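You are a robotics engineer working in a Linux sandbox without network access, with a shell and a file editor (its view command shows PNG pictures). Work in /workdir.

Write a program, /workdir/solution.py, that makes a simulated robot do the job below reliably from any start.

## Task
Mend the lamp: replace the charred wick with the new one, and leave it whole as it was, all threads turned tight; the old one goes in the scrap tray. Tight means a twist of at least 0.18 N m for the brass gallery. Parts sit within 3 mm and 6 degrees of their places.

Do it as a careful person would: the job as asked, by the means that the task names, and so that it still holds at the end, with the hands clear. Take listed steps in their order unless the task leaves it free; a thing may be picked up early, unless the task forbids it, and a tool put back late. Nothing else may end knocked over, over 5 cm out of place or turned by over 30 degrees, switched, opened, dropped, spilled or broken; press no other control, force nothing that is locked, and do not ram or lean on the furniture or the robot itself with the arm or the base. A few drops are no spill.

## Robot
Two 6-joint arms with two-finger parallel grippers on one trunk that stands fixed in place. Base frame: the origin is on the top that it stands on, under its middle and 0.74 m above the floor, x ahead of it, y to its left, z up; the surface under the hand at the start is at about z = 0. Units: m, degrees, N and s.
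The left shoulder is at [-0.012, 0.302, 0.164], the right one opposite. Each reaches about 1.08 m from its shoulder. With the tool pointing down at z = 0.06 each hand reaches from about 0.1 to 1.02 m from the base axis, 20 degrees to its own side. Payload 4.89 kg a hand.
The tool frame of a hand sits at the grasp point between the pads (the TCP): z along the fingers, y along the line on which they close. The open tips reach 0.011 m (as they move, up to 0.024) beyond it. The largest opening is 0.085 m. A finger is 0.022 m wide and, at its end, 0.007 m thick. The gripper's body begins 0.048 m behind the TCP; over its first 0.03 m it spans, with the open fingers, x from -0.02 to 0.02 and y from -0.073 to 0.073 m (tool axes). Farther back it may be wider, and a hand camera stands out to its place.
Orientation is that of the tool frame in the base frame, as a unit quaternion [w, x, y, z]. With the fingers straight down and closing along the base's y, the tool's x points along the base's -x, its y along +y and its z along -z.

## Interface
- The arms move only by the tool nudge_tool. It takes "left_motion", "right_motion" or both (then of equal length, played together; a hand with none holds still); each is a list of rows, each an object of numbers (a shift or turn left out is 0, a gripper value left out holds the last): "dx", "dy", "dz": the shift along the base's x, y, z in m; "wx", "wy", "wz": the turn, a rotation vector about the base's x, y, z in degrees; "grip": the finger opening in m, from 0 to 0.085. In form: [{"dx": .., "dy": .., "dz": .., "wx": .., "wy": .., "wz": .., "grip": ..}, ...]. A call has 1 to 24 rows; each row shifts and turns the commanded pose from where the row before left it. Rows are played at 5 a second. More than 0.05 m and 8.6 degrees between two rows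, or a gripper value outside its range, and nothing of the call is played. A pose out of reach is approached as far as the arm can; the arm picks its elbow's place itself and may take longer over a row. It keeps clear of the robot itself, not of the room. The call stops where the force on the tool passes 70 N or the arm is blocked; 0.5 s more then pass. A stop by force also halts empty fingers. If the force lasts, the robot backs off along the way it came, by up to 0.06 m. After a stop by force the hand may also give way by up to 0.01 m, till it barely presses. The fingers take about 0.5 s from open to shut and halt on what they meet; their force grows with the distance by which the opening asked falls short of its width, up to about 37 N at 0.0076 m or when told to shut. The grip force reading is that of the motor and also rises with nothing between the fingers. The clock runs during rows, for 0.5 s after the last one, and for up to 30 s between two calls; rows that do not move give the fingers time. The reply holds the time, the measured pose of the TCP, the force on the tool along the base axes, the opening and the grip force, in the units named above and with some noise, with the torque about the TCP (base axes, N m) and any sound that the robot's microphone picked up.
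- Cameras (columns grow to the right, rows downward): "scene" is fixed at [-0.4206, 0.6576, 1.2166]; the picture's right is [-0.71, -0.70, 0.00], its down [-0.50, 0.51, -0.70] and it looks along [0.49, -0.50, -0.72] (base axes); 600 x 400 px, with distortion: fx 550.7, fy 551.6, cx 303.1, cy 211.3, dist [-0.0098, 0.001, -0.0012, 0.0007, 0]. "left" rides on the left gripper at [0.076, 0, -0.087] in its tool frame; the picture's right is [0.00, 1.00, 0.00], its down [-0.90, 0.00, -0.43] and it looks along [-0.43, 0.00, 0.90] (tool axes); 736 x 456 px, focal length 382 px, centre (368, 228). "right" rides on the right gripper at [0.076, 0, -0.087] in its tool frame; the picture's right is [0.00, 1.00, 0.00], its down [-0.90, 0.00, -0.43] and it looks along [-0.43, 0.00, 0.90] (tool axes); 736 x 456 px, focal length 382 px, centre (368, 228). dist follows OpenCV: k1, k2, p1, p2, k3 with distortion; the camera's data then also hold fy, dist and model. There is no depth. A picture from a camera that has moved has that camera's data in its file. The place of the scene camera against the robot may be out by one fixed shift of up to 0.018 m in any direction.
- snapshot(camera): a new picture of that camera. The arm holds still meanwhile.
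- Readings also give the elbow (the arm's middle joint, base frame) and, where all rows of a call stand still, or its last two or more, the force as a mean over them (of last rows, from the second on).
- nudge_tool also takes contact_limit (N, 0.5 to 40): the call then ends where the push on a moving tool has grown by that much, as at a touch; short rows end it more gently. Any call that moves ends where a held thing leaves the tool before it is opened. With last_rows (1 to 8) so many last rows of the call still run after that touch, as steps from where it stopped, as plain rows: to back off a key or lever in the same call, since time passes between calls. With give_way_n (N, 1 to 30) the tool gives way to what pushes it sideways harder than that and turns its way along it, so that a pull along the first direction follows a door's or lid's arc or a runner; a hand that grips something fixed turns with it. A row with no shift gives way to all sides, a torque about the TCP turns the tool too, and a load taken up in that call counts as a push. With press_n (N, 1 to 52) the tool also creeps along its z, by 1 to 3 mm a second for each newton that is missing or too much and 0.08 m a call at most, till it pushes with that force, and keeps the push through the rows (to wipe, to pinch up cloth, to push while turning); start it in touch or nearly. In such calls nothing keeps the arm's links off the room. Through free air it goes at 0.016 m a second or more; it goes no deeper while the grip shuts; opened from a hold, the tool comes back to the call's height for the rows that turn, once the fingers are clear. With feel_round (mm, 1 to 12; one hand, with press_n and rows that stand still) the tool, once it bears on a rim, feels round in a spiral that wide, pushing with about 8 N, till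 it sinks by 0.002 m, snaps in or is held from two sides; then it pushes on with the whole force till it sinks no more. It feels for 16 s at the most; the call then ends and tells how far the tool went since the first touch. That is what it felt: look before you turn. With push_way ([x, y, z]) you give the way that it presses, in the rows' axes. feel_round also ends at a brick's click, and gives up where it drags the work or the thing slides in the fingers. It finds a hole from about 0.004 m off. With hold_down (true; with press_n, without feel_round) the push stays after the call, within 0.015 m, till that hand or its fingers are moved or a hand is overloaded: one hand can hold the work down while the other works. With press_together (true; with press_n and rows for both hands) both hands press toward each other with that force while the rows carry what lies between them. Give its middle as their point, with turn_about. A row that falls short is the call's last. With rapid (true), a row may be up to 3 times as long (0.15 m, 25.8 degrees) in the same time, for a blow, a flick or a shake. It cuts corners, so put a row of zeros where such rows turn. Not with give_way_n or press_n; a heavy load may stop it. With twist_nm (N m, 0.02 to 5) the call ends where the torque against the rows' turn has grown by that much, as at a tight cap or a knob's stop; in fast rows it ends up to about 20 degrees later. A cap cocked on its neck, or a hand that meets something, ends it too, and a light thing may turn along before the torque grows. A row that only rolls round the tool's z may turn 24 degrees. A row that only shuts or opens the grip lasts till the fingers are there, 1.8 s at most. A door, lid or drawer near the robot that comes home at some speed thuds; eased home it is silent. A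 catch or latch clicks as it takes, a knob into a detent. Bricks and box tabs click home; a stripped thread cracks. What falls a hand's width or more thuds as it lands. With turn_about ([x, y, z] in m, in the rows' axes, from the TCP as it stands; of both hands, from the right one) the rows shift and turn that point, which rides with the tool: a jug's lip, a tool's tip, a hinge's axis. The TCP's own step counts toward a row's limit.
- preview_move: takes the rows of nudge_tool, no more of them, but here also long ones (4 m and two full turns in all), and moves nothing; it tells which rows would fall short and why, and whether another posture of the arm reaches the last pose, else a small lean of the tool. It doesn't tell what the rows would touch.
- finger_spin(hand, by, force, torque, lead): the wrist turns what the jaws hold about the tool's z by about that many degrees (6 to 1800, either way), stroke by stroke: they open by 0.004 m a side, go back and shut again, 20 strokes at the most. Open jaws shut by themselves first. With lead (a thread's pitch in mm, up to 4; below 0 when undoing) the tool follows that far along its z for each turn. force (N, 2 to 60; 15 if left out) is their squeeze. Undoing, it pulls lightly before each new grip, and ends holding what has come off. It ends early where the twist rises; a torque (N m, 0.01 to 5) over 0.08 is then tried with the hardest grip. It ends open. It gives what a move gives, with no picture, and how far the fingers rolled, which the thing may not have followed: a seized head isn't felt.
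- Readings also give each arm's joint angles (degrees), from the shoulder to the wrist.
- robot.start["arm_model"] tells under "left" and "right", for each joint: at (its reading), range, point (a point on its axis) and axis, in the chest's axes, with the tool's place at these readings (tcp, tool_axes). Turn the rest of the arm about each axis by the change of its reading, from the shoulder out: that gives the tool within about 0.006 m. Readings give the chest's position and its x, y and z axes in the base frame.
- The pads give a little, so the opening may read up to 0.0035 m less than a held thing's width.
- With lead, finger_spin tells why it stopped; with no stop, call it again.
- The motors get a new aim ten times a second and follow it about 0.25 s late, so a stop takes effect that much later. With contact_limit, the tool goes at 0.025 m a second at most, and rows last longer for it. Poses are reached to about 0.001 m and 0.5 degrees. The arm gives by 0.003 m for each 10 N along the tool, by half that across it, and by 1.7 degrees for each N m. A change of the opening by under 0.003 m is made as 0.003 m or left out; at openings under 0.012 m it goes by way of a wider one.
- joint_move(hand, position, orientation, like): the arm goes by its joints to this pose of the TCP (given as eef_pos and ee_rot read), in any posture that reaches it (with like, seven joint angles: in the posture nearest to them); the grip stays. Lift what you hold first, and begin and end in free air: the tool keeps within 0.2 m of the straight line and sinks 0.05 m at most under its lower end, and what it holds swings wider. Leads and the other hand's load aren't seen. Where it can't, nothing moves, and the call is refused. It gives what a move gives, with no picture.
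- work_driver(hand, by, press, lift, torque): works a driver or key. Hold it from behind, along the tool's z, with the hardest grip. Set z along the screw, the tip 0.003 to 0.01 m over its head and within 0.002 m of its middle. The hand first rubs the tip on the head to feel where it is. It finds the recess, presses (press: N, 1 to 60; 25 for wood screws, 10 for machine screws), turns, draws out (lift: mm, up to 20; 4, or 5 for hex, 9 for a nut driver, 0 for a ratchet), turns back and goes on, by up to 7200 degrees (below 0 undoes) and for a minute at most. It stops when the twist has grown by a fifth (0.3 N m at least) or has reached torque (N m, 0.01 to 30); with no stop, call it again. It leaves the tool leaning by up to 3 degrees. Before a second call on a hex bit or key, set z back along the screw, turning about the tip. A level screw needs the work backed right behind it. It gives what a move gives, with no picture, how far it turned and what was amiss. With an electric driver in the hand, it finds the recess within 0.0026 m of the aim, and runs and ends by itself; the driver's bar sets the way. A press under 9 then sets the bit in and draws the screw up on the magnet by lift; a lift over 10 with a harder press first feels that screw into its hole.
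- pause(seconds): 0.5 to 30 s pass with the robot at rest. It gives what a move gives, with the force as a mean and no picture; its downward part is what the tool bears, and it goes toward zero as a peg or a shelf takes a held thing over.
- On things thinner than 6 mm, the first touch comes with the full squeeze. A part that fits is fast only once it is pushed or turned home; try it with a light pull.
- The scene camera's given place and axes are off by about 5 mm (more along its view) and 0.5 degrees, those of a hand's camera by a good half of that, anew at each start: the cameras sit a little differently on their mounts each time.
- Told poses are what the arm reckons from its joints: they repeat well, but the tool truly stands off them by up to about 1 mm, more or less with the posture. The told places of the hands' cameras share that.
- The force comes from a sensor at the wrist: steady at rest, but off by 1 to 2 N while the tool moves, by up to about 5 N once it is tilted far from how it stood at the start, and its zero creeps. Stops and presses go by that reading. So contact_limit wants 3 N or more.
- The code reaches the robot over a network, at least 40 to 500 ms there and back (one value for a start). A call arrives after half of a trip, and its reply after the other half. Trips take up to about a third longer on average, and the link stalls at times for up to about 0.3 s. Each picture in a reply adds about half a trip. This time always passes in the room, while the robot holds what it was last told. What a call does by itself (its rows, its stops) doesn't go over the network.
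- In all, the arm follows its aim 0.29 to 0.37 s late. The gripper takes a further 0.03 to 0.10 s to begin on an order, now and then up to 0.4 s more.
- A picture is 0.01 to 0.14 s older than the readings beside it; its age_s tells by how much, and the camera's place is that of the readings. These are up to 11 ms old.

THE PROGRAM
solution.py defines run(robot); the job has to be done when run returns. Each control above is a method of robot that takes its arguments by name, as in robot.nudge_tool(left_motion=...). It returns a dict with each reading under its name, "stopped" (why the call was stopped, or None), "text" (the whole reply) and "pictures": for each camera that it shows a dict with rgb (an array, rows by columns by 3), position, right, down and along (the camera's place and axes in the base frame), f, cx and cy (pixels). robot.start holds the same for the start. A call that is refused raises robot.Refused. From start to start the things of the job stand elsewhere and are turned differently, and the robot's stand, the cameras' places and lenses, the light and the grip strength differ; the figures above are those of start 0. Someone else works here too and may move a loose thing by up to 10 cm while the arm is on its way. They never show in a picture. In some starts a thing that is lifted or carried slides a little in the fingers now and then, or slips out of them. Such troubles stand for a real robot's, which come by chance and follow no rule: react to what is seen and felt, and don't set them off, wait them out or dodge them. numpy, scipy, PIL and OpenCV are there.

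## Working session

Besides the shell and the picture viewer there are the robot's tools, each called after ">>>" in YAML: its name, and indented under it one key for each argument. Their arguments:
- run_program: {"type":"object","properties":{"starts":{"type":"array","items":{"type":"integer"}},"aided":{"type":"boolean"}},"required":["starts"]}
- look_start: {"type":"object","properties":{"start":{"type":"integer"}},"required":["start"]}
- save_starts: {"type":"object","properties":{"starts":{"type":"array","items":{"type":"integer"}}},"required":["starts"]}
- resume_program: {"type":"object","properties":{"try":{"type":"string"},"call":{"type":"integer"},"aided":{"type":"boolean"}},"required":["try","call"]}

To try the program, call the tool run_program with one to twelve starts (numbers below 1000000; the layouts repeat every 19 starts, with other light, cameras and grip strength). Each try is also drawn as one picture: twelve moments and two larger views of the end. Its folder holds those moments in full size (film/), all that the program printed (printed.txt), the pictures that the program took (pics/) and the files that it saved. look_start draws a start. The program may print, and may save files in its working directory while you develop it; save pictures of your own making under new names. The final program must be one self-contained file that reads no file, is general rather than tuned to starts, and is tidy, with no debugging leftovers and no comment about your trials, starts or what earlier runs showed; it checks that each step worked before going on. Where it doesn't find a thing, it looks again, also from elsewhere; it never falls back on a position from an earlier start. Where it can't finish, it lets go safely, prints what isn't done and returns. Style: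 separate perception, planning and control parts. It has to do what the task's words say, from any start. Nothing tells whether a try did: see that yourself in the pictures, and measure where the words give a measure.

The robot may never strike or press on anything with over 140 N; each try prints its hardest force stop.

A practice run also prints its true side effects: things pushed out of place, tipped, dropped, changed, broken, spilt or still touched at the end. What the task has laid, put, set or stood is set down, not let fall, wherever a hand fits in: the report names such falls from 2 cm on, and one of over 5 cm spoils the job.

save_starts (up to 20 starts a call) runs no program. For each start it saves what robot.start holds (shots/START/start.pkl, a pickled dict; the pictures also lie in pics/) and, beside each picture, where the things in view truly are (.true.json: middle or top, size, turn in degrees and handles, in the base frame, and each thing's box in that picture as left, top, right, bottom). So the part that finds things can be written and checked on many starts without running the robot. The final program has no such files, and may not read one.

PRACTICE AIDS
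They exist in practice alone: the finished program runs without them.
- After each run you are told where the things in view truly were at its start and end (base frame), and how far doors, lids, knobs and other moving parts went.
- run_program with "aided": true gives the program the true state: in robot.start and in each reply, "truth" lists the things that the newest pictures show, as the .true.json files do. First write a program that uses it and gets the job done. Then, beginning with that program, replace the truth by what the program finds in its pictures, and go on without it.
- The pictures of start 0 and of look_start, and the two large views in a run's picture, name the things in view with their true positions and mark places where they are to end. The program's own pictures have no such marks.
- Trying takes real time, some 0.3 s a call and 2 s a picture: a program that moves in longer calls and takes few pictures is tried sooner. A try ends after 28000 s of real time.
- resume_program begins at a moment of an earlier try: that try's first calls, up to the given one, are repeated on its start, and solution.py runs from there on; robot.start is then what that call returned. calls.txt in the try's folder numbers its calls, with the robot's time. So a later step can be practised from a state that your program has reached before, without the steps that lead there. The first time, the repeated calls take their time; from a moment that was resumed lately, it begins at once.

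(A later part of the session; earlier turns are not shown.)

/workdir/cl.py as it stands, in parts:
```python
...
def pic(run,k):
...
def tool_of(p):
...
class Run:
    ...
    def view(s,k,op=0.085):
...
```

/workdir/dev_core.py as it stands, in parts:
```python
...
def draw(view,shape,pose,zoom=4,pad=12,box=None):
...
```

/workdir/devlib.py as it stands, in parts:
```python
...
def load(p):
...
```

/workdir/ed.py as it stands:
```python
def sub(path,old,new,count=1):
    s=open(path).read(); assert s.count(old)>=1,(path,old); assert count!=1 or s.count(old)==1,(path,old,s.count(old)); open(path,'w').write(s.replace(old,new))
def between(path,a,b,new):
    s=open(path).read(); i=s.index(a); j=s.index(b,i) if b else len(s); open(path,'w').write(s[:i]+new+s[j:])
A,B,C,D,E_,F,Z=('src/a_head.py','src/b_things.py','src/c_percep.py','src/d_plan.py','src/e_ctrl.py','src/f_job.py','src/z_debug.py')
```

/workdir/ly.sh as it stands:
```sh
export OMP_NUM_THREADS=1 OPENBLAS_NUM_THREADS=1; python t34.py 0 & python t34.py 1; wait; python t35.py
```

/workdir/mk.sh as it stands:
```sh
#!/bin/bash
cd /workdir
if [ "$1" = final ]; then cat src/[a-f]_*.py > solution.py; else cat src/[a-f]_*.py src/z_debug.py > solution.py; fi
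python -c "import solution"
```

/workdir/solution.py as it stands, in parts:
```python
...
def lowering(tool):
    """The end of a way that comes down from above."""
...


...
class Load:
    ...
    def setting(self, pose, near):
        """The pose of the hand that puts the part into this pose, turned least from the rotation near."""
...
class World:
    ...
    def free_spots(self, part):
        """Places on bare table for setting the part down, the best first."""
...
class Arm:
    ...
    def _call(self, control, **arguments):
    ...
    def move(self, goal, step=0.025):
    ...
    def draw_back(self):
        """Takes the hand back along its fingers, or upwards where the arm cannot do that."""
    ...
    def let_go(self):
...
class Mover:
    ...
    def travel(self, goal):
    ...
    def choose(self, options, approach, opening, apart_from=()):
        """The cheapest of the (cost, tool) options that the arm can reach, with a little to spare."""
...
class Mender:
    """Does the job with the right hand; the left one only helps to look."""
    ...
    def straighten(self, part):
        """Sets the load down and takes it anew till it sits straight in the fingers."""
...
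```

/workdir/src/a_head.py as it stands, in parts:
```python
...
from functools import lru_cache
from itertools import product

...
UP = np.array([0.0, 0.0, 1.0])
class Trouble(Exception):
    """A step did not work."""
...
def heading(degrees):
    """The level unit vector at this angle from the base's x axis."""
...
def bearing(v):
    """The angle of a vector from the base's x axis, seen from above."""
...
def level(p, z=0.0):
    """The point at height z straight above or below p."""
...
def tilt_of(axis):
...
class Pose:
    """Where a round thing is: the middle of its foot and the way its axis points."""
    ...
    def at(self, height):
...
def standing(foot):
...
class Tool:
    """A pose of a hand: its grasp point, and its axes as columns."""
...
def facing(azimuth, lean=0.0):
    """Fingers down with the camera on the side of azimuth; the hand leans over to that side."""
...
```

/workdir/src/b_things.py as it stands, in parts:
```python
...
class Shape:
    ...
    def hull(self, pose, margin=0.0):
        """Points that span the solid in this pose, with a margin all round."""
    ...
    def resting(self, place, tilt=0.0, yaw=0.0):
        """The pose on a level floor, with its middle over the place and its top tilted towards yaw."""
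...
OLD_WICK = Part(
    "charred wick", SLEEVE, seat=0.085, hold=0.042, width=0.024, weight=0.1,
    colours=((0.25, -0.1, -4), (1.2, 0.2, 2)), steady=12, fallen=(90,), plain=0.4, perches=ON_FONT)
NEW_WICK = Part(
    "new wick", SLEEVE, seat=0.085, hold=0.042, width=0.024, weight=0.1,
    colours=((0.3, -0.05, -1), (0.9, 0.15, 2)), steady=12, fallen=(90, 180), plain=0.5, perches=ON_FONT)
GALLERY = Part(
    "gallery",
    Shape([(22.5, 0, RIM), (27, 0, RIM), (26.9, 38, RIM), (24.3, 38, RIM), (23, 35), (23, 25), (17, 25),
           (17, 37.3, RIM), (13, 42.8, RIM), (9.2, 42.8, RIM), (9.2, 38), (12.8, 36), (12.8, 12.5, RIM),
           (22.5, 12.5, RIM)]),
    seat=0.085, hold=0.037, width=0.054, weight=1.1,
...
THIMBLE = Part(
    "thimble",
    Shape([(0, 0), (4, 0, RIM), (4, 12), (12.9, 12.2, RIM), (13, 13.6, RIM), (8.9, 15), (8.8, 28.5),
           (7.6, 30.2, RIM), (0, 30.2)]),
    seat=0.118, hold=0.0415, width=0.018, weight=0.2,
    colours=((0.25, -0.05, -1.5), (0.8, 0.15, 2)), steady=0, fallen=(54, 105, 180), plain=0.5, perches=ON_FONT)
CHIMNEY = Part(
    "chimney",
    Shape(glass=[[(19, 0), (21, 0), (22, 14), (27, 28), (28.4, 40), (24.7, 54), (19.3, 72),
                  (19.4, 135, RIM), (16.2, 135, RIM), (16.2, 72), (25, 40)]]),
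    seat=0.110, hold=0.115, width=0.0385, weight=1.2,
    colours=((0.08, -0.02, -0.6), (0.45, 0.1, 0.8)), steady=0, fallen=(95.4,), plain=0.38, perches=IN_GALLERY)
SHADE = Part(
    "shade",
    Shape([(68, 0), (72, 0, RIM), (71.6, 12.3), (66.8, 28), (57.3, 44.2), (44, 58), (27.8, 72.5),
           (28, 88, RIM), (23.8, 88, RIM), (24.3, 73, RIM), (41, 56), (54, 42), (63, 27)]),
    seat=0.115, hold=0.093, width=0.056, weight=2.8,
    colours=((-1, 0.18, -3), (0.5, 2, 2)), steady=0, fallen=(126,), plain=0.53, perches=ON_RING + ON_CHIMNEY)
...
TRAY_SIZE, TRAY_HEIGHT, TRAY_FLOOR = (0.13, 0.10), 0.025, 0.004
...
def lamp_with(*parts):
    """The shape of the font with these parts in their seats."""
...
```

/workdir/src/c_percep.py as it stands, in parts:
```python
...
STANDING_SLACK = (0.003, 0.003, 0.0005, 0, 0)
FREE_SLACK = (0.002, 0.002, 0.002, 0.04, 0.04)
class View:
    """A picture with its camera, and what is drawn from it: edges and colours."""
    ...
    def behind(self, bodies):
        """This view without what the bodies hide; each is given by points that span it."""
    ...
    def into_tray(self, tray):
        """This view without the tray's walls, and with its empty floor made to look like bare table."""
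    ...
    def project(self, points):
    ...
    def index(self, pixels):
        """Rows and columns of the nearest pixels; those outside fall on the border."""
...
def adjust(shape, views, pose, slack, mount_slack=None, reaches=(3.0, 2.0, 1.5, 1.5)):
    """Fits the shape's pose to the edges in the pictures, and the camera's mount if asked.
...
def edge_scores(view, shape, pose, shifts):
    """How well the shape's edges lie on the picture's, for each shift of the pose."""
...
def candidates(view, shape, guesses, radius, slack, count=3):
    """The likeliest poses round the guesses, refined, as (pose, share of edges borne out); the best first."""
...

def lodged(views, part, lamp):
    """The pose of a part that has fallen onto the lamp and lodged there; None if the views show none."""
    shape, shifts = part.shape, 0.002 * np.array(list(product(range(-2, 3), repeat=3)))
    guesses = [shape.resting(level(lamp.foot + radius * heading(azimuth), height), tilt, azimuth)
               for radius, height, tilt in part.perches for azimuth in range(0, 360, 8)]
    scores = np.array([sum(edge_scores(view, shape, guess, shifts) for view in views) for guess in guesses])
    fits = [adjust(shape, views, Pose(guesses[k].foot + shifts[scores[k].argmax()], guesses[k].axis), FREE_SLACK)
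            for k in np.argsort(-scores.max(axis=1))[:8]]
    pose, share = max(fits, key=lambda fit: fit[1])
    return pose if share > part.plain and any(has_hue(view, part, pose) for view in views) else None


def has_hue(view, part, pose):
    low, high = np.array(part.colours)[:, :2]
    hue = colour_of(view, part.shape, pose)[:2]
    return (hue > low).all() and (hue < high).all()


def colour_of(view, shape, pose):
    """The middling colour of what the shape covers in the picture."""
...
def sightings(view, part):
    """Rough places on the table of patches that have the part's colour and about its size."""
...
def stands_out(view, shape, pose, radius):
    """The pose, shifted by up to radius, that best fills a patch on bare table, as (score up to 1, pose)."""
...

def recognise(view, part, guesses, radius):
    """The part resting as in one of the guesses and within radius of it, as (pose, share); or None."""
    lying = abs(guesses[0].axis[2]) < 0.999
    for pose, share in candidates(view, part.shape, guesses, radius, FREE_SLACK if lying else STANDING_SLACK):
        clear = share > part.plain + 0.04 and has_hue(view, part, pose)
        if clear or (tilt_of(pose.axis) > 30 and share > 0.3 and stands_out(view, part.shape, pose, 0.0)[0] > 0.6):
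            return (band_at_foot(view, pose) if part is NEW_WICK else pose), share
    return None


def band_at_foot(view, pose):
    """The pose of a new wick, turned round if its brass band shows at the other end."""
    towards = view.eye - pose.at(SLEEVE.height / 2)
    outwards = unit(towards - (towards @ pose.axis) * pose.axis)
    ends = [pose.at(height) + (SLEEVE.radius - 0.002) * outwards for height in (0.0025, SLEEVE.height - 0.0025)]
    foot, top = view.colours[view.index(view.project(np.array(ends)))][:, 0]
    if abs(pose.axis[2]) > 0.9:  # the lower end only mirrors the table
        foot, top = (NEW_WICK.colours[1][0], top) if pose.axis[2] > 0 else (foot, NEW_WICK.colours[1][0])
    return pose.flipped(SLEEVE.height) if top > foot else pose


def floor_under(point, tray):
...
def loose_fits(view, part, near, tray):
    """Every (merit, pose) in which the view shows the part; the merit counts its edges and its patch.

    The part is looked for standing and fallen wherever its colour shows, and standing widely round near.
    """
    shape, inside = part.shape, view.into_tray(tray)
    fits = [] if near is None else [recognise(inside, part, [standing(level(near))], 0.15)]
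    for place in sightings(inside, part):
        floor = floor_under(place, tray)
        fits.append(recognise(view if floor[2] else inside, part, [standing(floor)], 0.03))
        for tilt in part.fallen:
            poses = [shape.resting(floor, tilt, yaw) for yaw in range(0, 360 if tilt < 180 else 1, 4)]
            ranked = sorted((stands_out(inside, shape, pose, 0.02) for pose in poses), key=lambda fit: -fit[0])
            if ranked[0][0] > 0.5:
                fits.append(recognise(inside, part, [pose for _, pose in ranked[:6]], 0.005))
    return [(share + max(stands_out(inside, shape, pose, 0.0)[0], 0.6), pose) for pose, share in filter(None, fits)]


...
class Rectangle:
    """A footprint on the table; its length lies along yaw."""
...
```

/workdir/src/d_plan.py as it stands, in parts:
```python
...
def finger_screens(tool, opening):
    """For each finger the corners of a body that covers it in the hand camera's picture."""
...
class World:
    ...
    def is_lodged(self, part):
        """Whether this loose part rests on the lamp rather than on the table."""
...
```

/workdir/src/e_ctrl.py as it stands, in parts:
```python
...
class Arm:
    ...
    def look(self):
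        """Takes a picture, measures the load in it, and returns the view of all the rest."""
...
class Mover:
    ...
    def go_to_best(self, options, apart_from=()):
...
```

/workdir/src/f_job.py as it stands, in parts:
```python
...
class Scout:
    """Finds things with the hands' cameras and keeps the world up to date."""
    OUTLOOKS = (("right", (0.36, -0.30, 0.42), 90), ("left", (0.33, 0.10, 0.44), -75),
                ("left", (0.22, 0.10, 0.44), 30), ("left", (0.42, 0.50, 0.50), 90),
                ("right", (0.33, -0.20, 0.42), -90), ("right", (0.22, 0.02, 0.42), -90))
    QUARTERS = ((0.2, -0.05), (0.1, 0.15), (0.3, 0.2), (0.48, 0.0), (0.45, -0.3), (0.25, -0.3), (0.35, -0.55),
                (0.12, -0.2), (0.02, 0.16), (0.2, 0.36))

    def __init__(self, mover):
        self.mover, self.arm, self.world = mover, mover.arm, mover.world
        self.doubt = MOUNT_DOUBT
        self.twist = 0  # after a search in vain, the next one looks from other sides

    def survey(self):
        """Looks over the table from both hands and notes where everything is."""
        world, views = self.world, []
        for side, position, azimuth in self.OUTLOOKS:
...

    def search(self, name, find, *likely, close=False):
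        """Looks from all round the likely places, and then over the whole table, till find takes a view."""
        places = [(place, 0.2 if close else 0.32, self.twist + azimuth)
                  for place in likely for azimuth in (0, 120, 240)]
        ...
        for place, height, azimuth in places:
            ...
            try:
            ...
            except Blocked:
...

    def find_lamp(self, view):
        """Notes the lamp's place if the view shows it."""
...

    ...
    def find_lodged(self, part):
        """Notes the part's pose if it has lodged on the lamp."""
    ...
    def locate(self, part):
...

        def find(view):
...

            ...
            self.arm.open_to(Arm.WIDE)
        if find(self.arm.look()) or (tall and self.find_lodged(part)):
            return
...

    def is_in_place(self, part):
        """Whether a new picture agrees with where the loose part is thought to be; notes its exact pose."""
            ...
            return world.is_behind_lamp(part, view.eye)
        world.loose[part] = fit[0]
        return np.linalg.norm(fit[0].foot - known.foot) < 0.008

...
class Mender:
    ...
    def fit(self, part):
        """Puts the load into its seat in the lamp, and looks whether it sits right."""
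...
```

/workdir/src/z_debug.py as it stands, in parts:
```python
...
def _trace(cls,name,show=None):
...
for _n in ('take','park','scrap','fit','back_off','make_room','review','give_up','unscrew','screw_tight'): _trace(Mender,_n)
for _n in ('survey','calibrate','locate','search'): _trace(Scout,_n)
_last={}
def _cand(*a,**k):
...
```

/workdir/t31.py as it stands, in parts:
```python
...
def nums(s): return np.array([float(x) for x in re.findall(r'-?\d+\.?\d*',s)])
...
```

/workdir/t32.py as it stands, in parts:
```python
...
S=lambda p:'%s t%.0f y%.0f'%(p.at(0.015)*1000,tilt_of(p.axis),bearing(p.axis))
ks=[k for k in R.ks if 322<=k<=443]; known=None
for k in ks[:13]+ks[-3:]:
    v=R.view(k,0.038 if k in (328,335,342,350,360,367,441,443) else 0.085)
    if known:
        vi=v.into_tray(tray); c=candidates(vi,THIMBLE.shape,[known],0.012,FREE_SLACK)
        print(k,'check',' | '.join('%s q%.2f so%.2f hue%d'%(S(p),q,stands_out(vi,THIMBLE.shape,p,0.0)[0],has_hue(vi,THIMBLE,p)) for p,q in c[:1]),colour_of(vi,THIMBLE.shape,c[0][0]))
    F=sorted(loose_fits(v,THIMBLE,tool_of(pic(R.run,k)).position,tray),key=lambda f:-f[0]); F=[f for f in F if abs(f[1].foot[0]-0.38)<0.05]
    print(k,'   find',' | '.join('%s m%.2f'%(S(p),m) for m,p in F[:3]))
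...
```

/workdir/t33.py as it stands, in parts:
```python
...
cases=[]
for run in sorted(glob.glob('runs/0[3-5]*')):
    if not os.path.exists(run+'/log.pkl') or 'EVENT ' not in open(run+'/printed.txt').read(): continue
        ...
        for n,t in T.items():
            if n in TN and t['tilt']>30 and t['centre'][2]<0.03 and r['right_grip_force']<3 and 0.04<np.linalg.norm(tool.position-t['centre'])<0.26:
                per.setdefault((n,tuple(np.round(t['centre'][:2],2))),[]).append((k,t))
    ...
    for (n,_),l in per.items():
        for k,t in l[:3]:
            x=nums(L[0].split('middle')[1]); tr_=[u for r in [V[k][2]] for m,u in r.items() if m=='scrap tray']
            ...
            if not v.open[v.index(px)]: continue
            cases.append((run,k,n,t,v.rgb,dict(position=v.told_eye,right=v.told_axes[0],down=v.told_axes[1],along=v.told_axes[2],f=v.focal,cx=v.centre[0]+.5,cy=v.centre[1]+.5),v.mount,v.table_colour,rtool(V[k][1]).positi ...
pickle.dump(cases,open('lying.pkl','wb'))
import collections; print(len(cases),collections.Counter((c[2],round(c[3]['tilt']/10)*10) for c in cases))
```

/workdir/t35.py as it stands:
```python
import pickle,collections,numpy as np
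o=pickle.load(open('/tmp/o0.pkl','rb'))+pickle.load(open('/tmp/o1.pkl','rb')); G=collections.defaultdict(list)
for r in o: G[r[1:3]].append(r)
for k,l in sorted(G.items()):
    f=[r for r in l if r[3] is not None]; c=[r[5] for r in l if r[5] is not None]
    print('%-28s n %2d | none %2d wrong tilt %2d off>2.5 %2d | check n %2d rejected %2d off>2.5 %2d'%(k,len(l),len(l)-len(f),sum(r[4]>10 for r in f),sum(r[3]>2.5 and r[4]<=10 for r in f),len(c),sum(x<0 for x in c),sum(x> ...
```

```bash
cd /workdir; cat > /tmp/e.py <<'EOF'
from ed import *
between(C,'def recognise(view, part, guesses, radius):','def band_at_foot','''def recognise(view, part, guesses, radius):
    """The part resting as in one of the guesses and within radius of it, as (merit, pose); or None.

    The merit counts the part's edges and its patch. Glints can drown the edges of a fallen part.
    """
    shape, fallen = part.shape, tilt_of(guesses[0].axis) > 30
    fits = candidates(view, shape, guesses, radius, FREE_SLACK if fallen else STANDING_SLACK)
    if fallen:
        filling = max((stands_out(view, shape, guess, radius) for guess in guesses), key=lambda fit: fit[0])[1]
        fits.append(adjust(shape, [view], filling, FREE_SLACK))
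    best = None
    for pose, share in fits:
        patch = stands_out(view, shape, pose, 0.0)[0]
        merit = share + max(patch, 0.6)
        clear = share > part.plain + 0.04 and has_hue(view, part, pose)
        if (clear or (fallen and patch > 0.6 and merit > 0.98)) and (best is None or merit > best[0]):
            best = merit, band_at_foot(view, pose) if part is NEW_WICK else pose
    return best


''')
sub(C,'''    """Every (merit, pose) in which the view shows the part; the merit counts its edges and its patch.
''','''    """Every (merit, pose) in which the view shows the part.
''')
sub(C,"    return [(share + max(stands_out(inside, shape, pose, 0.0)[0], 0.6), pose) for pose, share in filter(None, fits)]","    return list(filter(None, fits))")
sub(F,'''        world.loose[part] = fit[0]
        return np.linalg.norm(fit[0].foot - known.foot) < 0.008''','''        world.loose[part] = fit[1]
        return np.linalg.norm(fit[1].foot - known.foot) < 0.008''')
EOF
python /tmp/e.py; bash ly.sh; python - <<'EOF'
s=open('/workdir/t32.py').read()
s=s.replace("c=candidates(vi,THIMBLE.shape,[known],0.012,FREE_SLACK)","c=recognise(vi,THIMBLE,[known],0.012)")
i=s.index("        print(k,'check'"); j=s.index("    F=sorted")
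s=s[:i]+"        print(k,'check',c and (S(c[1]),round(c[0],2)),end='')\n"+s[j:]
s=s.replace("ks[:13]+ks[-3:]","ks")
open('/workdir/t32.py','w').write(s)
EOF
python t32.py | cut -c1-170
```

```text
('brass gallery', 90)        n 14 | none  1 wrong tilt  0 off>2.5  3 | check n 13 rejected  0 off>2.5  3
('brass gallery', 180)       n  3 | none  0 wrong tilt  0 off>2.5  0 | check n  3 rejected  0 off>2.5  0
('charred wick', 90)         n  6 | none  0 wrong tilt  0 off>2.5  0 | check n  6 rejected  0 off>2.5  0
('glass chimney', 100)       n  5 | none  1 wrong tilt  0 off>2.5  0 | check n  4 rejected  0 off>2.5  0
('new wick', 90)             n  5 | none  2 wrong tilt  0 off>2.5  0 | check n  3 rejected  0 off>2.5  0
('perforated thimble', 50)   n 39 | none  3 wrong tilt  0 off>2.5  0 | check n 36 rejected  0 off>2.5  1
('perforated thimble', 110)  n 66 | none 10 wrong tilt  5 off>2.5  0 | check n 55 rejected  0 off>2.5  1
('perforated thimble', 180)  n 25 | none  4 wrong tilt  2 off>2.5  0 | check n 20 rejected  0 off>2.5  0
[32, 34, 37, 39, 42, 44, 47] 0.6049826474962816 [ 0.    0.   -0.   -0.09 -0.14 -0.07]
Rectangle(middle=array([ 0.28, -0.1 ,  0.  ]), yaw=84, size=(0.13, 0.1))
322    find [371.54 -17.29  11.88] t105 y141 m1.06
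328 check ('[372.51 -18.32  11.75] t105 y141', np.float64(1.21))328    find [371.82 -18.37  12.01] t105 y144 m1.23 | [368.11 -15.12  15.36] t180 y-10 m0.98
330 check ('[372.57 -18.38  11.81] t105 y141', np.float64(1.21))330    find [371.77 -18.34  12.01] t105 y144 m1.22 | [368.4  -15.13  15.43] t180 y-99 m0.99 | [370.29 -18.
335 check ('[372.1  -18.57  11.65] t106 y145', np.float64(1.21))335    find [371.84 -18.56  11.95] t105 y144 m1.19 | [366.94 -14.98  14.9 ] t180 y90 m0.99
337 check ('[372.07 -18.43  11.86] t106 y145', np.float64(1.24))337    find [372.06 -18.48  11.88] t106 y144 m1.26
342 check ('[371.31 -18.09  11.98] t105 y144', np.float64(1.2))342    find [371.24 -18.09  12.19] t105 y144 m1.21
344 check ('[371.5  -18.17  11.73] t106 y144', np.float64(1.18))344    find [371.29 -18.06  12.2 ] t105 y144 m1.17 | [371.57 -18.46  12.2 ] t54 y144 m1.03
350 check ('[371.97 -17.99  11.92] t105 y144', np.float64(1.22))350    find [371.75 -18.14  11.97] t105 y144 m1.21 | [370.53 -18.17  12.2 ] t54 y136 m0.98
352 check ('[372.34 -18.    11.98] t106 y144', np.float64(1.24))352    find [372.34 -18.05  12.01] t105 y144 m1.28 | [373.59 -15.19  12.27] t54 y152 m0.99
360 check ('[370.65 -17.75  12.02] t106 y144', np.float64(1.14))360    find [371.41 -18.28  12.19] t105 y144 m1.13 | [371.57 -18.88  12.2 ] t54 y140 m1.00
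362 check ('[371.37 -18.23  12.13] t105 y144', np.float64(1.11))362    find [371.42 -18.17  12.26] t105 y144 m1.12 | [368.12 -15.94  15.31] t180 y102 m0.99
367 check ('[371.67 -18.15  12.4 ] t105 y144', np.float64(1.07))367    find [372.47 -17.52  11.88] t105 y140 m1.06
369 check ('[371.92 -17.76  12.05] t105 y144', np.float64(1.04))369    find [371.83 -17.94  12.17] t105 y144 m1.04
374 check ('[371.15 -18.31  12.07] t105 y144', np.float64(1.13))374    find [371.42 -18.24  12.26] t105 y144 m1.13 | [371.28 -18.52  11.9 ] t54 y144 m1.06
380 check ('[372.   -18.5   12.39] t105 y144', np.float64(1.26))380    find [372.17 -18.64  12.34] t105 y144 m1.25 | [367.86 -14.73  15.18] t180 y28 m1.02 | [369.74 -18.2
382 check ('[371.98 -18.42  12.28] t106 y144', np.float64(1.22))382    find [372.04 -18.53  12.11] t105 y144 m1.22 | [371.49 -17.34  12.  ] t54 y136 m1.00
388 check ('[371.26 -18.18  12.35] t105 y144', np.float64(1.12))388    find [371.86 -18.35  12.25] t105 y140 m1.10 | [371.84 -18.68  12.19] t54 y144 m1.01
390 check ('[370.51 -17.13  12.19] t105 y140', np.float64(1.01))390    find [371.37 -17.8   12.28] t105 y148 m1.09
398 check ('[372.36 -18.18  12.07] t105 y148', np.float64(1.25))398    find [371.91 -18.63  12.04] t105 y144 m1.30
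400 check ('[372.05 -18.57  11.86] t106 y145', np.float64(1.32))400    find [371.94 -18.67  12.  ] t105 y144 m1.35 | [372.93 -15.45  12.05] t54 y148 m1.07
405 check ('[372.04 -18.69  11.78] t106 y145', np.float64(1.26))405    find [371.93 -18.66  12.08] t105 y144 m1.25
407 check ('[371.96 -18.65  11.81] t106 y145', np.float64(1.23))407    find [371.79 -18.57  11.98] t105 y144 m1.22 | [367.77 -15.36  15.28] t180 y-36 m0.99 | [371.44 -16.
412 check ('[372.08 -18.69  12.01] t106 y144', np.float64(1.27))412    find [372.19 -18.73  12.39] t105 y144 m1.27
414 check ('[371.38 -18.5   12.24] t105 y144', np.float64(1.16))414    find [371.62 -18.6   12.  ] t105 y144 m1.21
419 check ('[371.69 -18.39  11.97] t105 y144', np.float64(1.22))419    find [371.56 -18.41  12.13] t105 y144 m1.21 | [371.29 -18.3   12.24] t54 y140 m1.02
421 check ('[371.64 -18.42  12.1 ] t105 y144', np.float64(1.2))421    find [371.71 -18.4   12.14] t105 y144 m1.19 | [371.41 -18.18  12.3 ] t54 y140 m1.04
427 check ('[372.01 -18.7   12.19] t106 y144', np.float64(1.31))427    find [372.01 -18.69  12.22] t105 y144 m1.30
429 check ('[371.75 -18.61  12.25] t106 y144', np.float64(1.23))429    find [371.84 -18.67  12.09] t105 y144 m1.21
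435 check ('[371.45 -18.4   12.22] t105 y144', np.float64(1.22))435    find [371.64 -18.27  12.35] t105 y144 m1.22 | [371.01 -18.19  11.97] t54 y132 m1.16
441 check ('[371.49 -18.44  12.21] t105 y144', np.float64(1.2))441    find [372.29 -18.65  12.31] t105 y144 m1.24
443 check ('[370.73 -17.11  11.98] t106 y145', np.float64(1.09))443    find [371.85 -18.3   11.97] t104 y140 m1.16
```

```bash
cd /workdir; python - <<'EOF'
s=open('t33.py').read()
s=s.replace("t['tilt']>30 and t['centre'][2]<0.03","t['tilt']<3 and t['centre'][2]<0.07").replace("<0.26:","<0.45:").replace("for k,t in l[:3]:","for k,t in [l[np.random.randint(len(l))]]:").replace("lying.pkl","standing.pkl").replace("glob.glob('runs/0[3-5]*')","glob.glob('runs/045*')+glob.glob('runs/051*')+glob.glob('runs/037*')")
s=s.replace(",x[:4]))",",x[:4],{m:u for m,u in V[k][2].items()},nums([l for l in open(run+'/printed.txt') if l.startswith('  lamp True')][2])[:3]/1000))")
open('t36.py','w').write(s)
EOF
python t36.py; cat > t37.py <<'EOF'
import sys,glob,pickle,collections
exec(''.join(open(f).read() for f in sorted(glob.glob('/workdir/%s/[a-d]_*.py'%sys.argv[1]))))
TN={'new wick':NEW_WICK,'charred wick':OLD_WICK,'brass gallery':GALLERY,'perforated thimble':THIMBLE,'glass chimney':CHIMNEY,'green shade':SHADE}
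res=collections.defaultdict(collections.Counter)
for i,c in enumerate(pickle.load(open('standing.pkl','rb'))[:170]):
    run,k,n,t,rgb,cam,m,tc,p,R,op,x,T,lamp=c; part=TN[n]
    bodies=[lamp_with(OLD_WICK,GALLERY,THIMBLE,CHIMNEY).hull(standing(lamp),0.002)]+[TN[o].shape.hull(standing(np.array(u['centre'])-UP*TN[o].shape.height/2),0.002) for o,u in T.items() if o in TN and o!=n]
    v=View({**cam,'rgb':rgb},m,tc).behind(finger_screens(Tool(p,R),op)+bodies); C=np.array(t['centre'])
    F=[f for f in loose_fits(v,part,C+[0.03,0.02,0],Rectangle(x[:3],x[3],TRAY_SIZE)) if np.linalg.norm(f[1].foot-C)<0.12]
    if not F: res[n]['none']+=1; continue
    q=max(F,key=lambda f:f[0])[1]; ok=np.linalg.norm((q.at(part.shape.height/2)-C)[:2])<0.004 and tilt_of(q.axis)<10
    res[n]['ok' if ok else 'wrong']+=1
    if not ok: res[n]['#%d'%i]=int(tilt_of(q.axis))
for n in sorted(res): print(sys.argv[1],n,dict(res[n]))
EOF
export OMP_NUM_THREADS=1; python t37.py src_bak_053 > /tmp/a.txt & python t37.py src > /tmp/b.txt; wait; cat /tmp/a.txt /tmp/b.txt; for s in 252 255 256; do ls runs/054_start$s/pics | grep right.png | sed 's/_right.png//' | tr '\n' ' '; echo; done
```

```text
60 Counter({('new wick', 0): 18, ('perforated thimble', 0): 11, ('green shade', 0): 9, ('brass gallery', 0): 8, ('glass chimney', 0): 7, ('charred wick', 0): 7})
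src_bak_053 brass gallery {'ok': 8}
src_bak_053 charred wick {'ok': 7}
src_bak_053 glass chimney {'ok': 7}
src_bak_053 green shade {'ok': 9}
src_bak_053 new wick {'ok': 12, 'none': 6}
src_bak_053 perforated thimble {'ok': 9, 'none': 2}
src brass gallery {'ok': 8}
src charred wick {'ok': 7}
src glass chimney {'ok': 7}
src green shade {'ok': 9}
src new wick {'ok': 12, 'none': 6}
src perforated thimble {'ok': 9, 'none': 2}
000 002 015 017 025 031 034 036 039 041 044 046 054 070 077 085 097 104 109 121 128 134 167 174 180 191 195 202 208 210 221 231 236 238 248 253 255 266 322 327 329 340 349 355 357 367 377 383 385 397 401 411 415 416 
000 002 015 017 025 030 036 039 041 044 046 049 051 059 075 082 090 102 109 114 127 134 139 173 180 185 196 201 207 214 216 228 234 239 242 252 262 267 270 280 335 340 343 352 357 359 370 376 378 388 392 397 399 410 416 422 424 435 441 446 448 459 468 473 475 486 495 500 502 514 518 528 533 534 
000 002 015 017 025 031 034 036 039 041 044 046 054 069 076 082 096 103 109 122 129 135 171 177 183 194 198 205 210 212 223 226 233 242 248 250 260 315 321 323 326 331 333 345 352 366 372 374 385 392 397 399 412 418 423 425 437 440 446 449 455 464 470 472 482 491 497 499 509 513 524 528 529 
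```

```bash
cd /workdir; python - <<'EOF'
import cv2,numpy as np
ims=[]
for run,ks in (('252',(236,238,248)),('255',(343,352,359,370,378,388)),('256',(326,333,345))):
    for k in ks:
        im=cv2.imread(f'runs/054_start{run}/pics/{k:03d}_right.png'); im=cv2.resize(im,None,fx=0.56,fy=0.56,interpolation=cv2.INTER_AREA)
        cv2.putText(im,f'{run}:{k}',(5,20),0,0.7,(0,255,255),2); ims.append(im)
cv2.imwrite('viz/a.png',np.vstack([np.hstack(ims[i:i+3]) for i in range(0,len(ims),3)]))
EOF
```

```text
(no output)
```

View /workdir/viz/a.png

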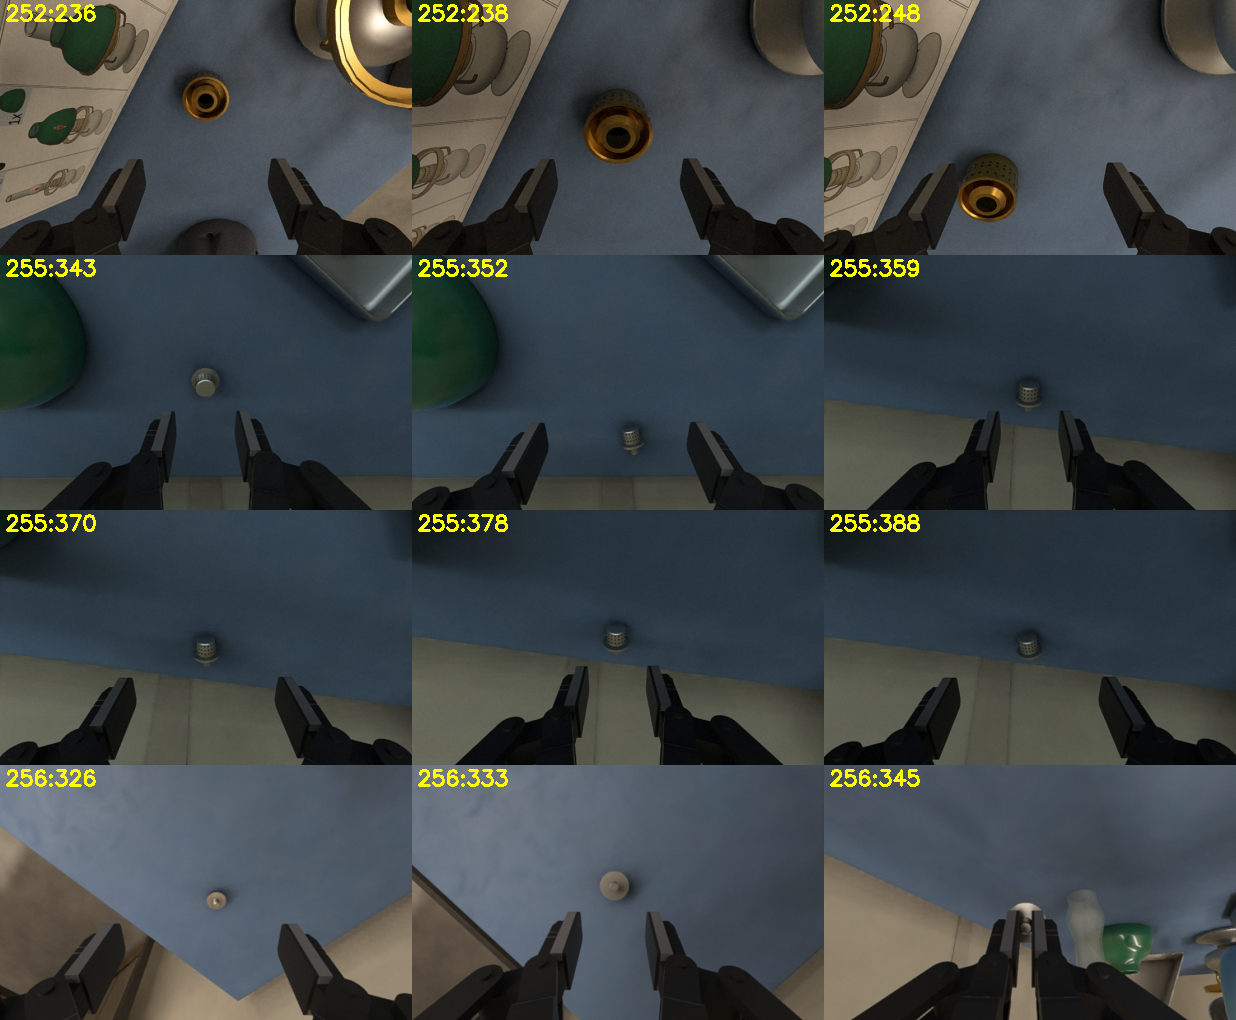

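```bash
cd /workdir; cat > t38.py <<'EOF'
from cl import *
if len(sys.argv)>1:
    import dev_core; exec(open(sys.argv[1]+'/c_percep.py').read(),dev_core.__dict__); loose_fits=dev_core.loose_fits
R=Run('054_start255',np.array([0.15,0.1,0])); tray=Rectangle(np.array([0.347,-0.128,0]),-34,TRAY_SIZE)
S=lambda p:'%s t%.0f y%.0f'%(np.round(p.at(0.015)*1000,1),tilt_of(p.axis),bearing(p.axis))
for k in [k for k in R.ks if 343<=k<=399]:
    v=R.view(k,0.038 if k in (343,357,359,376,378,397,399) else 0.085); T=tool_of(pic(R.run,k))
    F=sorted(loose_fits(v,THIMBLE,T.position,tray),key=lambda f:-f[0]); F=[f for f in F if abs(f[1].foot[0]-0.48)<0.07]
    print(k,np.round(T.position*1000),'lean %.0f'%tilt_of(-T.rotation[:,2]),' | '.join('%s m%.2f'%(S(p),m) for m,p in F[:2]))
EOF
python t38.py src_bak_053 | cut -c1-150; python t38.py | cut -c1-150
```

```text
[30, 36, 39, 41, 44, 46, 49] 0.6730214473849241 [-0.   -0.   -0.01 -0.06 -0.29 -0.15]
343 [ 474. -240.  101.] lean 0 [ 475.1 -240.2   15. ] t0 y0 m1.83 | [ 475.1 -240.2   15. ] t0 y0 m1.83
352 [ 475. -240.  101.] lean 0 [ 546.2 -223.5   15.2] t180 y0 m1.03
357 [ 477. -243.  170.] lean 20 [ 546.4 -224.7   15.2] t180 y0 m1.07
359 [ 506. -235.   85.] lean 20 
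370 [ 506. -235.   87.] lean 20 
376 [ 460. -248.  165.] lean 29 [ 546.  -223.9   15.2] t180 y0 m1.08
378 [ 504. -235.   87.] lean 29 
388 [ 504. -236.   86.] lean 29 
392 [ 503. -236.  199.] lean 0 
397 [ 523. -237.  176.] lean 10 
399 [ 537. -230.   86.] lean 10 
[30, 36, 39, 41, 44, 46, 49] 0.6730214473849241 [-0.   -0.   -0.01 -0.06 -0.29 -0.15]
343 [ 474. -240.  101.] lean 0 [ 475.1 -240.2   15. ] t0 y0 m1.83 | [ 475.1 -240.2   15. ] t0 y0 m1.83
352 [ 475. -240.  101.] lean 0 [ 546.5 -223.4   14.9] t180 y-56 m1.09
357 [ 477. -243.  170.] lean 20 [ 546.4 -224.9   15.2] t180 y-5 m1.06
359 [ 506. -235.   85.] lean 20 [ 549.  -223.8   11.6] t105 y16 m1.05 | [ 545.5 -224.4   14.4] t180 y-179 m1.01
370 [ 506. -235.   87.] lean 20 [ 547.3 -223.7   14.6] t180 y79 m1.03 | [ 551.3 -222.2   11.5] t105 y20 m1.03
376 [ 460. -248.  165.] lean 29 [ 545.8 -224.    15.3] t180 y-74 m1.10 | [ 551.  -222.9   11.8] t105 y8 m1.03
378 [ 504. -235.   87.] lean 29 [ 552.5 -221.7   12.1] t105 y36 m0.99
388 [ 504. -236.   86.] lean 29 
392 [ 503. -236.  199.] lean 0 
397 [ 523. -237.  176.] lean 10 
399 [ 537. -230.   86.] lean 10 
```

```bash
cd /workdir; cat > t39.py <<'EOF'
from cl import *
R=Run('054_start255',np.array([0.15,0.1,0])); tray=Rectangle(np.array([0.347,-0.128,0]),-34,TRAY_SIZE)
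S=lambda p:'%s t%.0f y%.0f'%(np.round(p.at(0.015)*1000,1),tilt_of(p.axis),bearing(p.axis))
ks=(352,357,359,376,378,392,397,399); V=[R.view(k,0.038 if k in (343,357,359,376,378,397,399) else 0.085) for k in ks]
sh=THIMBLE.shape; fits=[]
for t in (54,105,180):
  for y in range(0,360,15) if t<180 else [0]:
    g=sh.resting(np.array([0.548,-0.224,0]),t,y); shifts=0.001*np.array([(a,b,0) for a in range(-10,11) for b in range(-6,7)])
    sc=sum(edge_scores(v,sh,g,shifts) for v in V); fits.append((sc.max(),Pose(g.foot+shifts[sc.argmax()],g.axis)))
fits.sort(key=lambda f:-f[0])
for s,p in fits[:3]: print(s,S(p))
P,q=adjust(sh,V,fits[0][1],FREE_SLACK); print(S(P),q)
rows=[[],[],[]]
for k,v in zip(ks,V):
    p,q=adjust(sh,[v],P,FREE_SLACK); print(k,S(p),'q%.2f so%.2f hue %d'%(q,stands_out(v,sh,p,0.0)[0],has_hue(v,THIMBLE,p)),colour_of(v,sh,p),'|',[np.round(s*1000) for s in sightings(v.into_tray(tray),THIMBLE)][:3],' | '.join('%s m%.2f'%(S(p),m) for m,p in sorted(loose_fits(v,THIMBLE,None,tray),key=lambda f:-f[0])[:2]))
    c=v.project(P.at(0.015)).astype(int); h=int(0.028*v.focal/np.linalg.norm(v.eye-P.foot)); b=(c[0]-h,c[1]-h,c[0]+h,c[1]+h)
    rs=lambda im:cv2.resize(im,(160,160),interpolation=cv2.INTER_AREA)
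    rows[0].append(rs(cv2.resize((255*(v.rgb[b[1]:b[3],b[0]:b[2],::-1]/160.).clip(0,1)**0.7).astype(np.uint8),None,fx=4,fy=4,interpolation=cv2.INTER_CUBIC))); rows[1].append(rs(draw(v,sh,P,box=b))); rows[2].append(rs(np.dstack([255*(~v.bare[b[1]:b[3],b[0]:b[2]]).astype(np.uint8)]*3)))
cv2.imwrite('viz/a.png',np.vstack([np.hstack(r) for r in rows]))
EOF
python t39.py | cut -c1-260
```

```text
[30, 36, 39, 41, 44, 46, 49] 0.6730214473849241 [-0.   -0.   -0.01 -0.06 -0.29 -0.15]
2.296721869733721 [ 548.1 -224.    12.2] t105 y-165
1.8423362985248761 [ 538.1 -227.    12.1] t54 y-165
1.792573949198791 [ 549.1 -224.    12.1] t54 y-150
[ 548.1 -223.9   11.7] t104 y-166 0.36672794117647056
352 [ 548.  -223.8   11.6] t104 y-167 q0.53 so0.71 hue 1 [ 0.32  0.04 -0.41] | [array([407., -90.,   0.]), array([ 546., -224.,    0.])] [ 547.6 -223.9   12.2] t105 y-168 m1.21 | [ 549.7 -224.2   12. ] t54 y-152 m1.18
357 [ 548.1 -224.3   11.4] t104 y-166 q0.46 so0.70 hue 1 [ 0.35  0.03 -0.41] | [array([ 394., -126.,    0.]), array([399., -84.,   0.]), array([ 546., -225.,    0.])] [ 549.7 -224.5   11.8] t54 y168 m1.16 | [ 546.9 -224.9   11.8] t105 y-168 m1.07
359 [ 548.3 -224.1   11.7] t104 y-167 q0.60 so0.65 hue 1 [ 0.34  0.04 -0.59] | [array([ 546., -225.,    0.])] [ 549.5 -223.5   12.4] t54 y-176 m1.07 | [ 549.  -223.8   11.6] t105 y16 m1.05
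376 [ 548.  -224.2   11.5] t104 y-166 q0.39 so0.52 hue 0 [ 0.1   0.03 -0.44] | [array([ 395., -128.,    0.]), array([404., -86.,   0.]), array([ 548., -224.,    0.])] [ 545.8 -224.    15.3] t180 y-74 m1.10 | [ 551.6 -223.2   12. ] t54 y-148 m1.10
378 [ 548.  -223.8   11.7] t104 y-166 q0.42 so0.46 hue 0 [ 0.05  0.03 -0.68] | [array([ 549., -223.,    0.])] [ 551.9 -222.8   11.6] t54 y-152 m1.13 | [ 552.5 -221.7   12.1] t105 y36 m0.99
392 [ 547.9 -223.6   11.7] t104 y-166 q0.22 so0.07 hue 0 [ 0.02 -0.   -0.11] | [array([ 561., -221.,    0.]), array([ 348., -131.,    0.]), array([ 296., -130.,    0.])] [ 563.6 -218.4   12.3] t105 y-156 m1.28
397 [ 548.2 -223.7   11.8] t104 y-167 q0.18 so0.03 hue 0 [ 0.01  0.01 -0.13] | [array([ 391., -121.,    0.]), array([398., -86.,   0.]), array([ 561., -220.,    0.])] [ 563.2 -218.9   12.1] t105 y-160 m1.12
399 [ 548.8 -223.7   12.3] t104 y-166 q0.25 so0.08 hue 0 [-0.03  0.01 -0.38] | [array([ 561., -220.,    0.])] [ 562.7 -218.8   12.4] t104 y-152 m1.08 | [ 565.2 -218.8   12.2] t54 y-136 m1.04
```

View /workdir/viz/a.png

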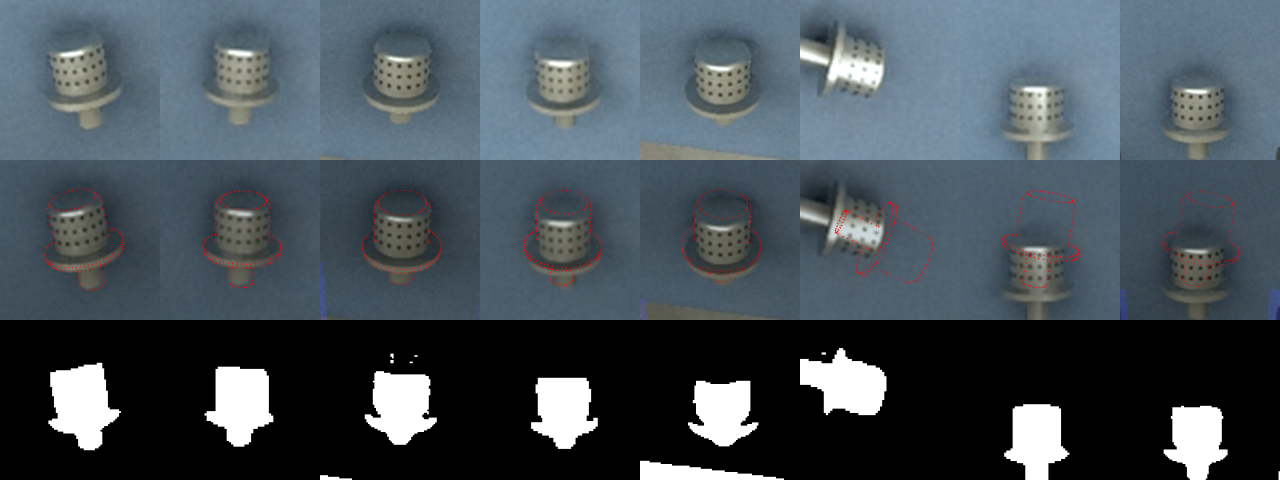

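```bash
cd /workdir; cat > /tmp/e.py <<'EOF'
from ed import *
sub(A,'from itertools import product','from itertools import islice, product')
between(C,'def lodged(views, part, lamp):','def has_hue','''def best_in_all(views, shape, guesses, shifts):
    """The guess, shifted and refined, that fits all the views together best, as (pose, share)."""
    scores = np.array([sum(edge_scores(view, shape, guess, shifts) for view in views) for guess in guesses])
    fits = [adjust(shape, views, Pose(guesses[k].foot + shifts[scores[k].argmax()], guesses[k].axis), FREE_SLACK)
            for k in np.argsort(-scores.max(axis=1))[:8]]
    return max(fits, key=lambda fit: fit[1])


def lodged(views, part, lamp):
    """The pose of a part that has fallen onto the lamp and lodged there; None if the views show none."""
    guesses = [part.shape.resting(level(lamp.foot + radius * heading(azimuth), height), tilt, azimuth)
               for radius, height, tilt in part.perches for azimuth in range(0, 360, 8)]
    pose, share = best_in_all(views, part.shape, guesses, 0.002 * np.array(list(product(range(-2, 3), repeat=3))))
    return pose if share > part.plain and any(has_hue(view, part, pose) for view in views) else None


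def fallen_pose(views, part, place):
    """The way in which a part has come to rest near the place, which one view alone may leave open."""
    guesses = [part.shape.resting(place, tilt, yaw)
               for tilt in part.fallen for yaw in range(0, 360 if tilt < 180 else 1, 8)]
    return best_in_all(views, part.shape, guesses, 0.001 * np.array(list(product(range(-7, 8), range(-7, 8), [0]))))[0]


''')
between(F,'    def search(self, name, find','    def find_lamp','''    def roam(self, likely, height):
        """Yields views from all round the likely places at this height, and then of the whole table."""
        stops = [(place, height, self.twist + azimuth) for place in likely for azimuth in (0, 120, 240)]
        stops += [(place, self.HIGH, self.twist + azimuth) for azimuth in (-90, 90) for place in self.QUARTERS]
        for place, low, azimuth in stops:
            options = [(abs(swing) / 45 + 15 * rise + 25 * back,
                        Tool(level(place, low + rise) + back * heading(azimuth + swing), facing(azimuth + swing)))
                       for swing in (0, -45, 45) for rise in (0.0, 0.06, 0.12) for back in (0.0, 0.08, 0.16)]
            try:
                self.mover.go_to_best(options)
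            except Blocked:
                continue
            yield self.arm.look()

    def search(self, name, find, *likely, height=HIGH):
        """Looks about, first round the likely places, till find takes a view."""
        if not any(find(view) for view in self.roam(likely, height)):
            self.twist += 70
            raise Trouble(f"the {name} is not to be found")

''')
sub(F,'''                (0.12, -0.2), (0.02, 0.16), (0.2, 0.36))
''','''                (0.12, -0.2), (0.02, 0.16), (0.2, 0.36))
    HIGH, LOW, CLOSE = 0.32, 0.2, 0.12  # heights from which the hand looks
''')
between(F,'        if find(self.arm.look()) or (tall','    def is_in_place','''        if not find(self.arm.look()) and not (tall and self.find_lodged(part)):
            try:
                self.search(part.name, find, near, world.tray.middle, height=self.HIGH if tall else self.LOW)
            except Trouble:
                if not self.find_lodged(part):
                    raise
        if len(part.lying) > 1 and part in world.loose and not world.is_lodged(part):
            self.inspect(part)

    def inspect(self, part):
        """If the loose part has fallen over, looks from three sides at how it lies."""
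        world, pose = self.world, self.world.loose[part]
        if tilt_of(pose.axis) > 30:
            place = floor_under(pose.at(part.shape.height / 2), world.tray)
            views = [view.behind(world.bodies(part)).into_tray(world.tray)
                     for view in islice(self.roam([place], self.CLOSE), 3)]
            world.loose[part] = fallen_pose(views, part, place)

''')
sub(Z,"for _n in ('survey','calibrate','locate','search'): _trace(Scout,_n)","for _n in ('survey','calibrate','locate','search'): _trace(Scout,_n)\n_trace(Scout,'inspect',lambda s,r,p:print('  inspected',p.name,s.world.loose[p].at(0.015)*1000,'tilt %.0f yaw %.0f'%(tilt_of(s.world.loose[p].axis),bearing(s.world.loose[p].axis)),'TRUE',[(t['centre'],t['tilt']) for n,t in _spy[-1].T.items() if 'thimble' in n]))")
EOF
python /tmp/e.py; ./mk.sh; cat > t40.py <<'EOF'
from cl import *
import collections
S=lambda p:'%s t%.0f y%.0f'%(np.round(p.at(0.015)*1000,1),tilt_of(p.axis),bearing(p.axis))
R=Run('054_start255',np.array([0.15,0.1,0]))
for ks in ((352,357,359),(357,359,376),(370,376,378),(376,378),(392,397,399)):
    t=time.process_time(); print(ks,S(fallen_pose([R.view(k,0.038 if k in (343,357,359,376,378,397,399) else 0.085) for k in ks],THIMBLE,np.array([0.546 if ks[0]<390 else 0.563,-0.222,0]))),'%.1f s'%(time.process_time()-t))
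G=collections.defaultdict(list)
for c in pickle.load(open('lying.pkl','rb')):
    if 'thimble' in c[2]: G[c[0],tuple(c[3]['centre']),c[3]['tilt']].append(c)
bad=n=0
for (run,C,tl),l in G.items():
    if len(l)<2: continue
    vs=[View({**c[5],'rgb':c[4]},c[6],c[7]).behind(finger_screens(Tool(c[8],c[9]),c[10])) for c in l]
    p=fallen_pose(vs,THIMBLE,level(C,0.004 if C[2]>0.0155+0.003*(tl>170) else 0)+[0.003,-0.002,0]); n+=1
    if abs(tilt_of(p.axis)-tl)>10 or np.linalg.norm(p.at(0.015)-C)>0.0025: bad+=1; print(run,[c[1] for c in l],C,tl,S(p))
print(n,bad)
EOF
python t40.py; cat topple3.py
```

```text
[30, 36, 39, 41, 44, 46, 49] 0.6730214473849241 [-0.   -0.   -0.01 -0.06 -0.29 -0.15]
(352, 357, 359) [ 547.2 -224.3   11.7] t105 y-168 1.0 s
(357, 359, 376) [ 547.1 -224.4   11.8] t105 y-168 1.0 s
(370, 376, 378) [ 549.2 -222.8   12. ] t105 y-161 1.0 s
(376, 378) [ 549.  -222.8   12.1] t105 y-160 0.7 s
(392, 397, 399) [ 564.  -218.2   11.3] t105 y-153 1.0 s
runs/032_start210 [320, 322, 328] (0.214, 0.231, 0.012) 106 [223.2 233.6  12. ] t54 y-112
runs/034_start212 [92, 97, 99] (0.244, -0.065, 0.012) 106 [252.8 -67.5  11.7] t54 y-48
runs/035_start210 [98, 100, 105] (0.139, 0.285, 0.012) 106 [143.1 277.6  12. ] t54 y-88
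runs/035_start211 [396, 398, 402] (0.06, 0.041, 0.012) 106 [70.9 42.1 12. ] t104 y64
runs/035_start216 [109, 111, 116] (-0.05, -0.24, 0.012) 106 [ -46.6 -238.8   12.6] t54 y-137
44 5

_rng=np.random.default_rng()
def topple(self,part):
    self.straighten(part)
    tilt={THIMBLE:22,CHIMNEY:26,NEW_WICK:48,GALLERY:66}.get(part)
    yaw=_rng.uniform(0,360); print('>> TOPPLE',part.name,yaw)
    self.set_down(part,[(0.2*k+abs(d)/30,self.arm.load.setting(part.shape.resting(spot,tilt,yaw+d),facing(yaw+d+s))) for k,spot in enumerate(self.world.free_spots(part)) for d in range(-180,180,30) for s in (0,180)])
    global grasps
    g0,w0=grasps,Part.width_in
    def g(part,pose):
        f=Pose(pose.at(part.shape.height-0.0)-0.006*pose.axis,-pose.axis); yaw=bearing(f.axis)
        return [(abs(lean-35)/10,grasp_of(part,f,yaw+90+90*side,side*lean,0.002)) for side in(1,-1) for lean in (30,35,45,55)]
    grasps=g; Part.width_in=lambda s,p:0.008
    self.take(part); grasps=g0; Part.width_in=w0
    self.set_down(part,[(0.2*k,self.arm.load.setting(part.shape.resting(spot,180,0),facing(d))) for k,spot in enumerate(self.world.free_spots(part)) for d in range(-180,180,30)])
    print('>> UPTURNED',self.world.loose[part]); self.world.forget(part)
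Mender.topple=topple
_init=Mender.__init__
def init(self,r):
    _init(self,r); S=lambda p,f:(p.name,p,f)
    self.steps=[S(SHADE,self.park),S(CHIMNEY,self.park),S(THIMBLE,self.topple),S(THIMBLE,self.fit)]
Mender.__init__=init
Mender.review=lambda self:None
```

```bash
cd /workdir; cat > topple4.py <<'EOF'

_rng=np.random.default_rng()
def topple(self,part):
    self.straighten(part); arm=self.arm
    spots=self.world.free_spots(part); spot=spots[_rng.integers(len(spots))]+level(_rng.uniform(-0.04,0.04,3))
    yaw=_rng.uniform(0,360); tilt=_rng.uniform(15,40); h=_rng.choice([0.003,0.003,0.02,0.05])
    s=self.mover.choose([(abs(d)/30,arm.load.setting(part.shape.resting(spot+h*UP,tilt,yaw+d),facing(yaw+d+s))) for d in range(-180,180,30) for s in (0,180)],lowering,0.04)
    self.mover.travel(lowering(s)[0]); arm.move(s); arm.let_go(); arm.draw_back(); arm._call('pause',seconds=1.0); print('>> TOPPLE')
Mender.topple=topple
_init=Mender.__init__
def init(self,r):
    _init(self,r); S=lambda p,f:(p.name,p,f)
    self.steps=[S(SHADE,self.park),S(CHIMNEY,self.park)]+[S(THIMBLE,self.topple)]*5+[S(THIMBLE,self.fit)]
Mender.__init__=init
Mender.review=lambda self:None
EOF
./mk.sh; cat topple4.py >> solution.py
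```

```text
(no output)
```

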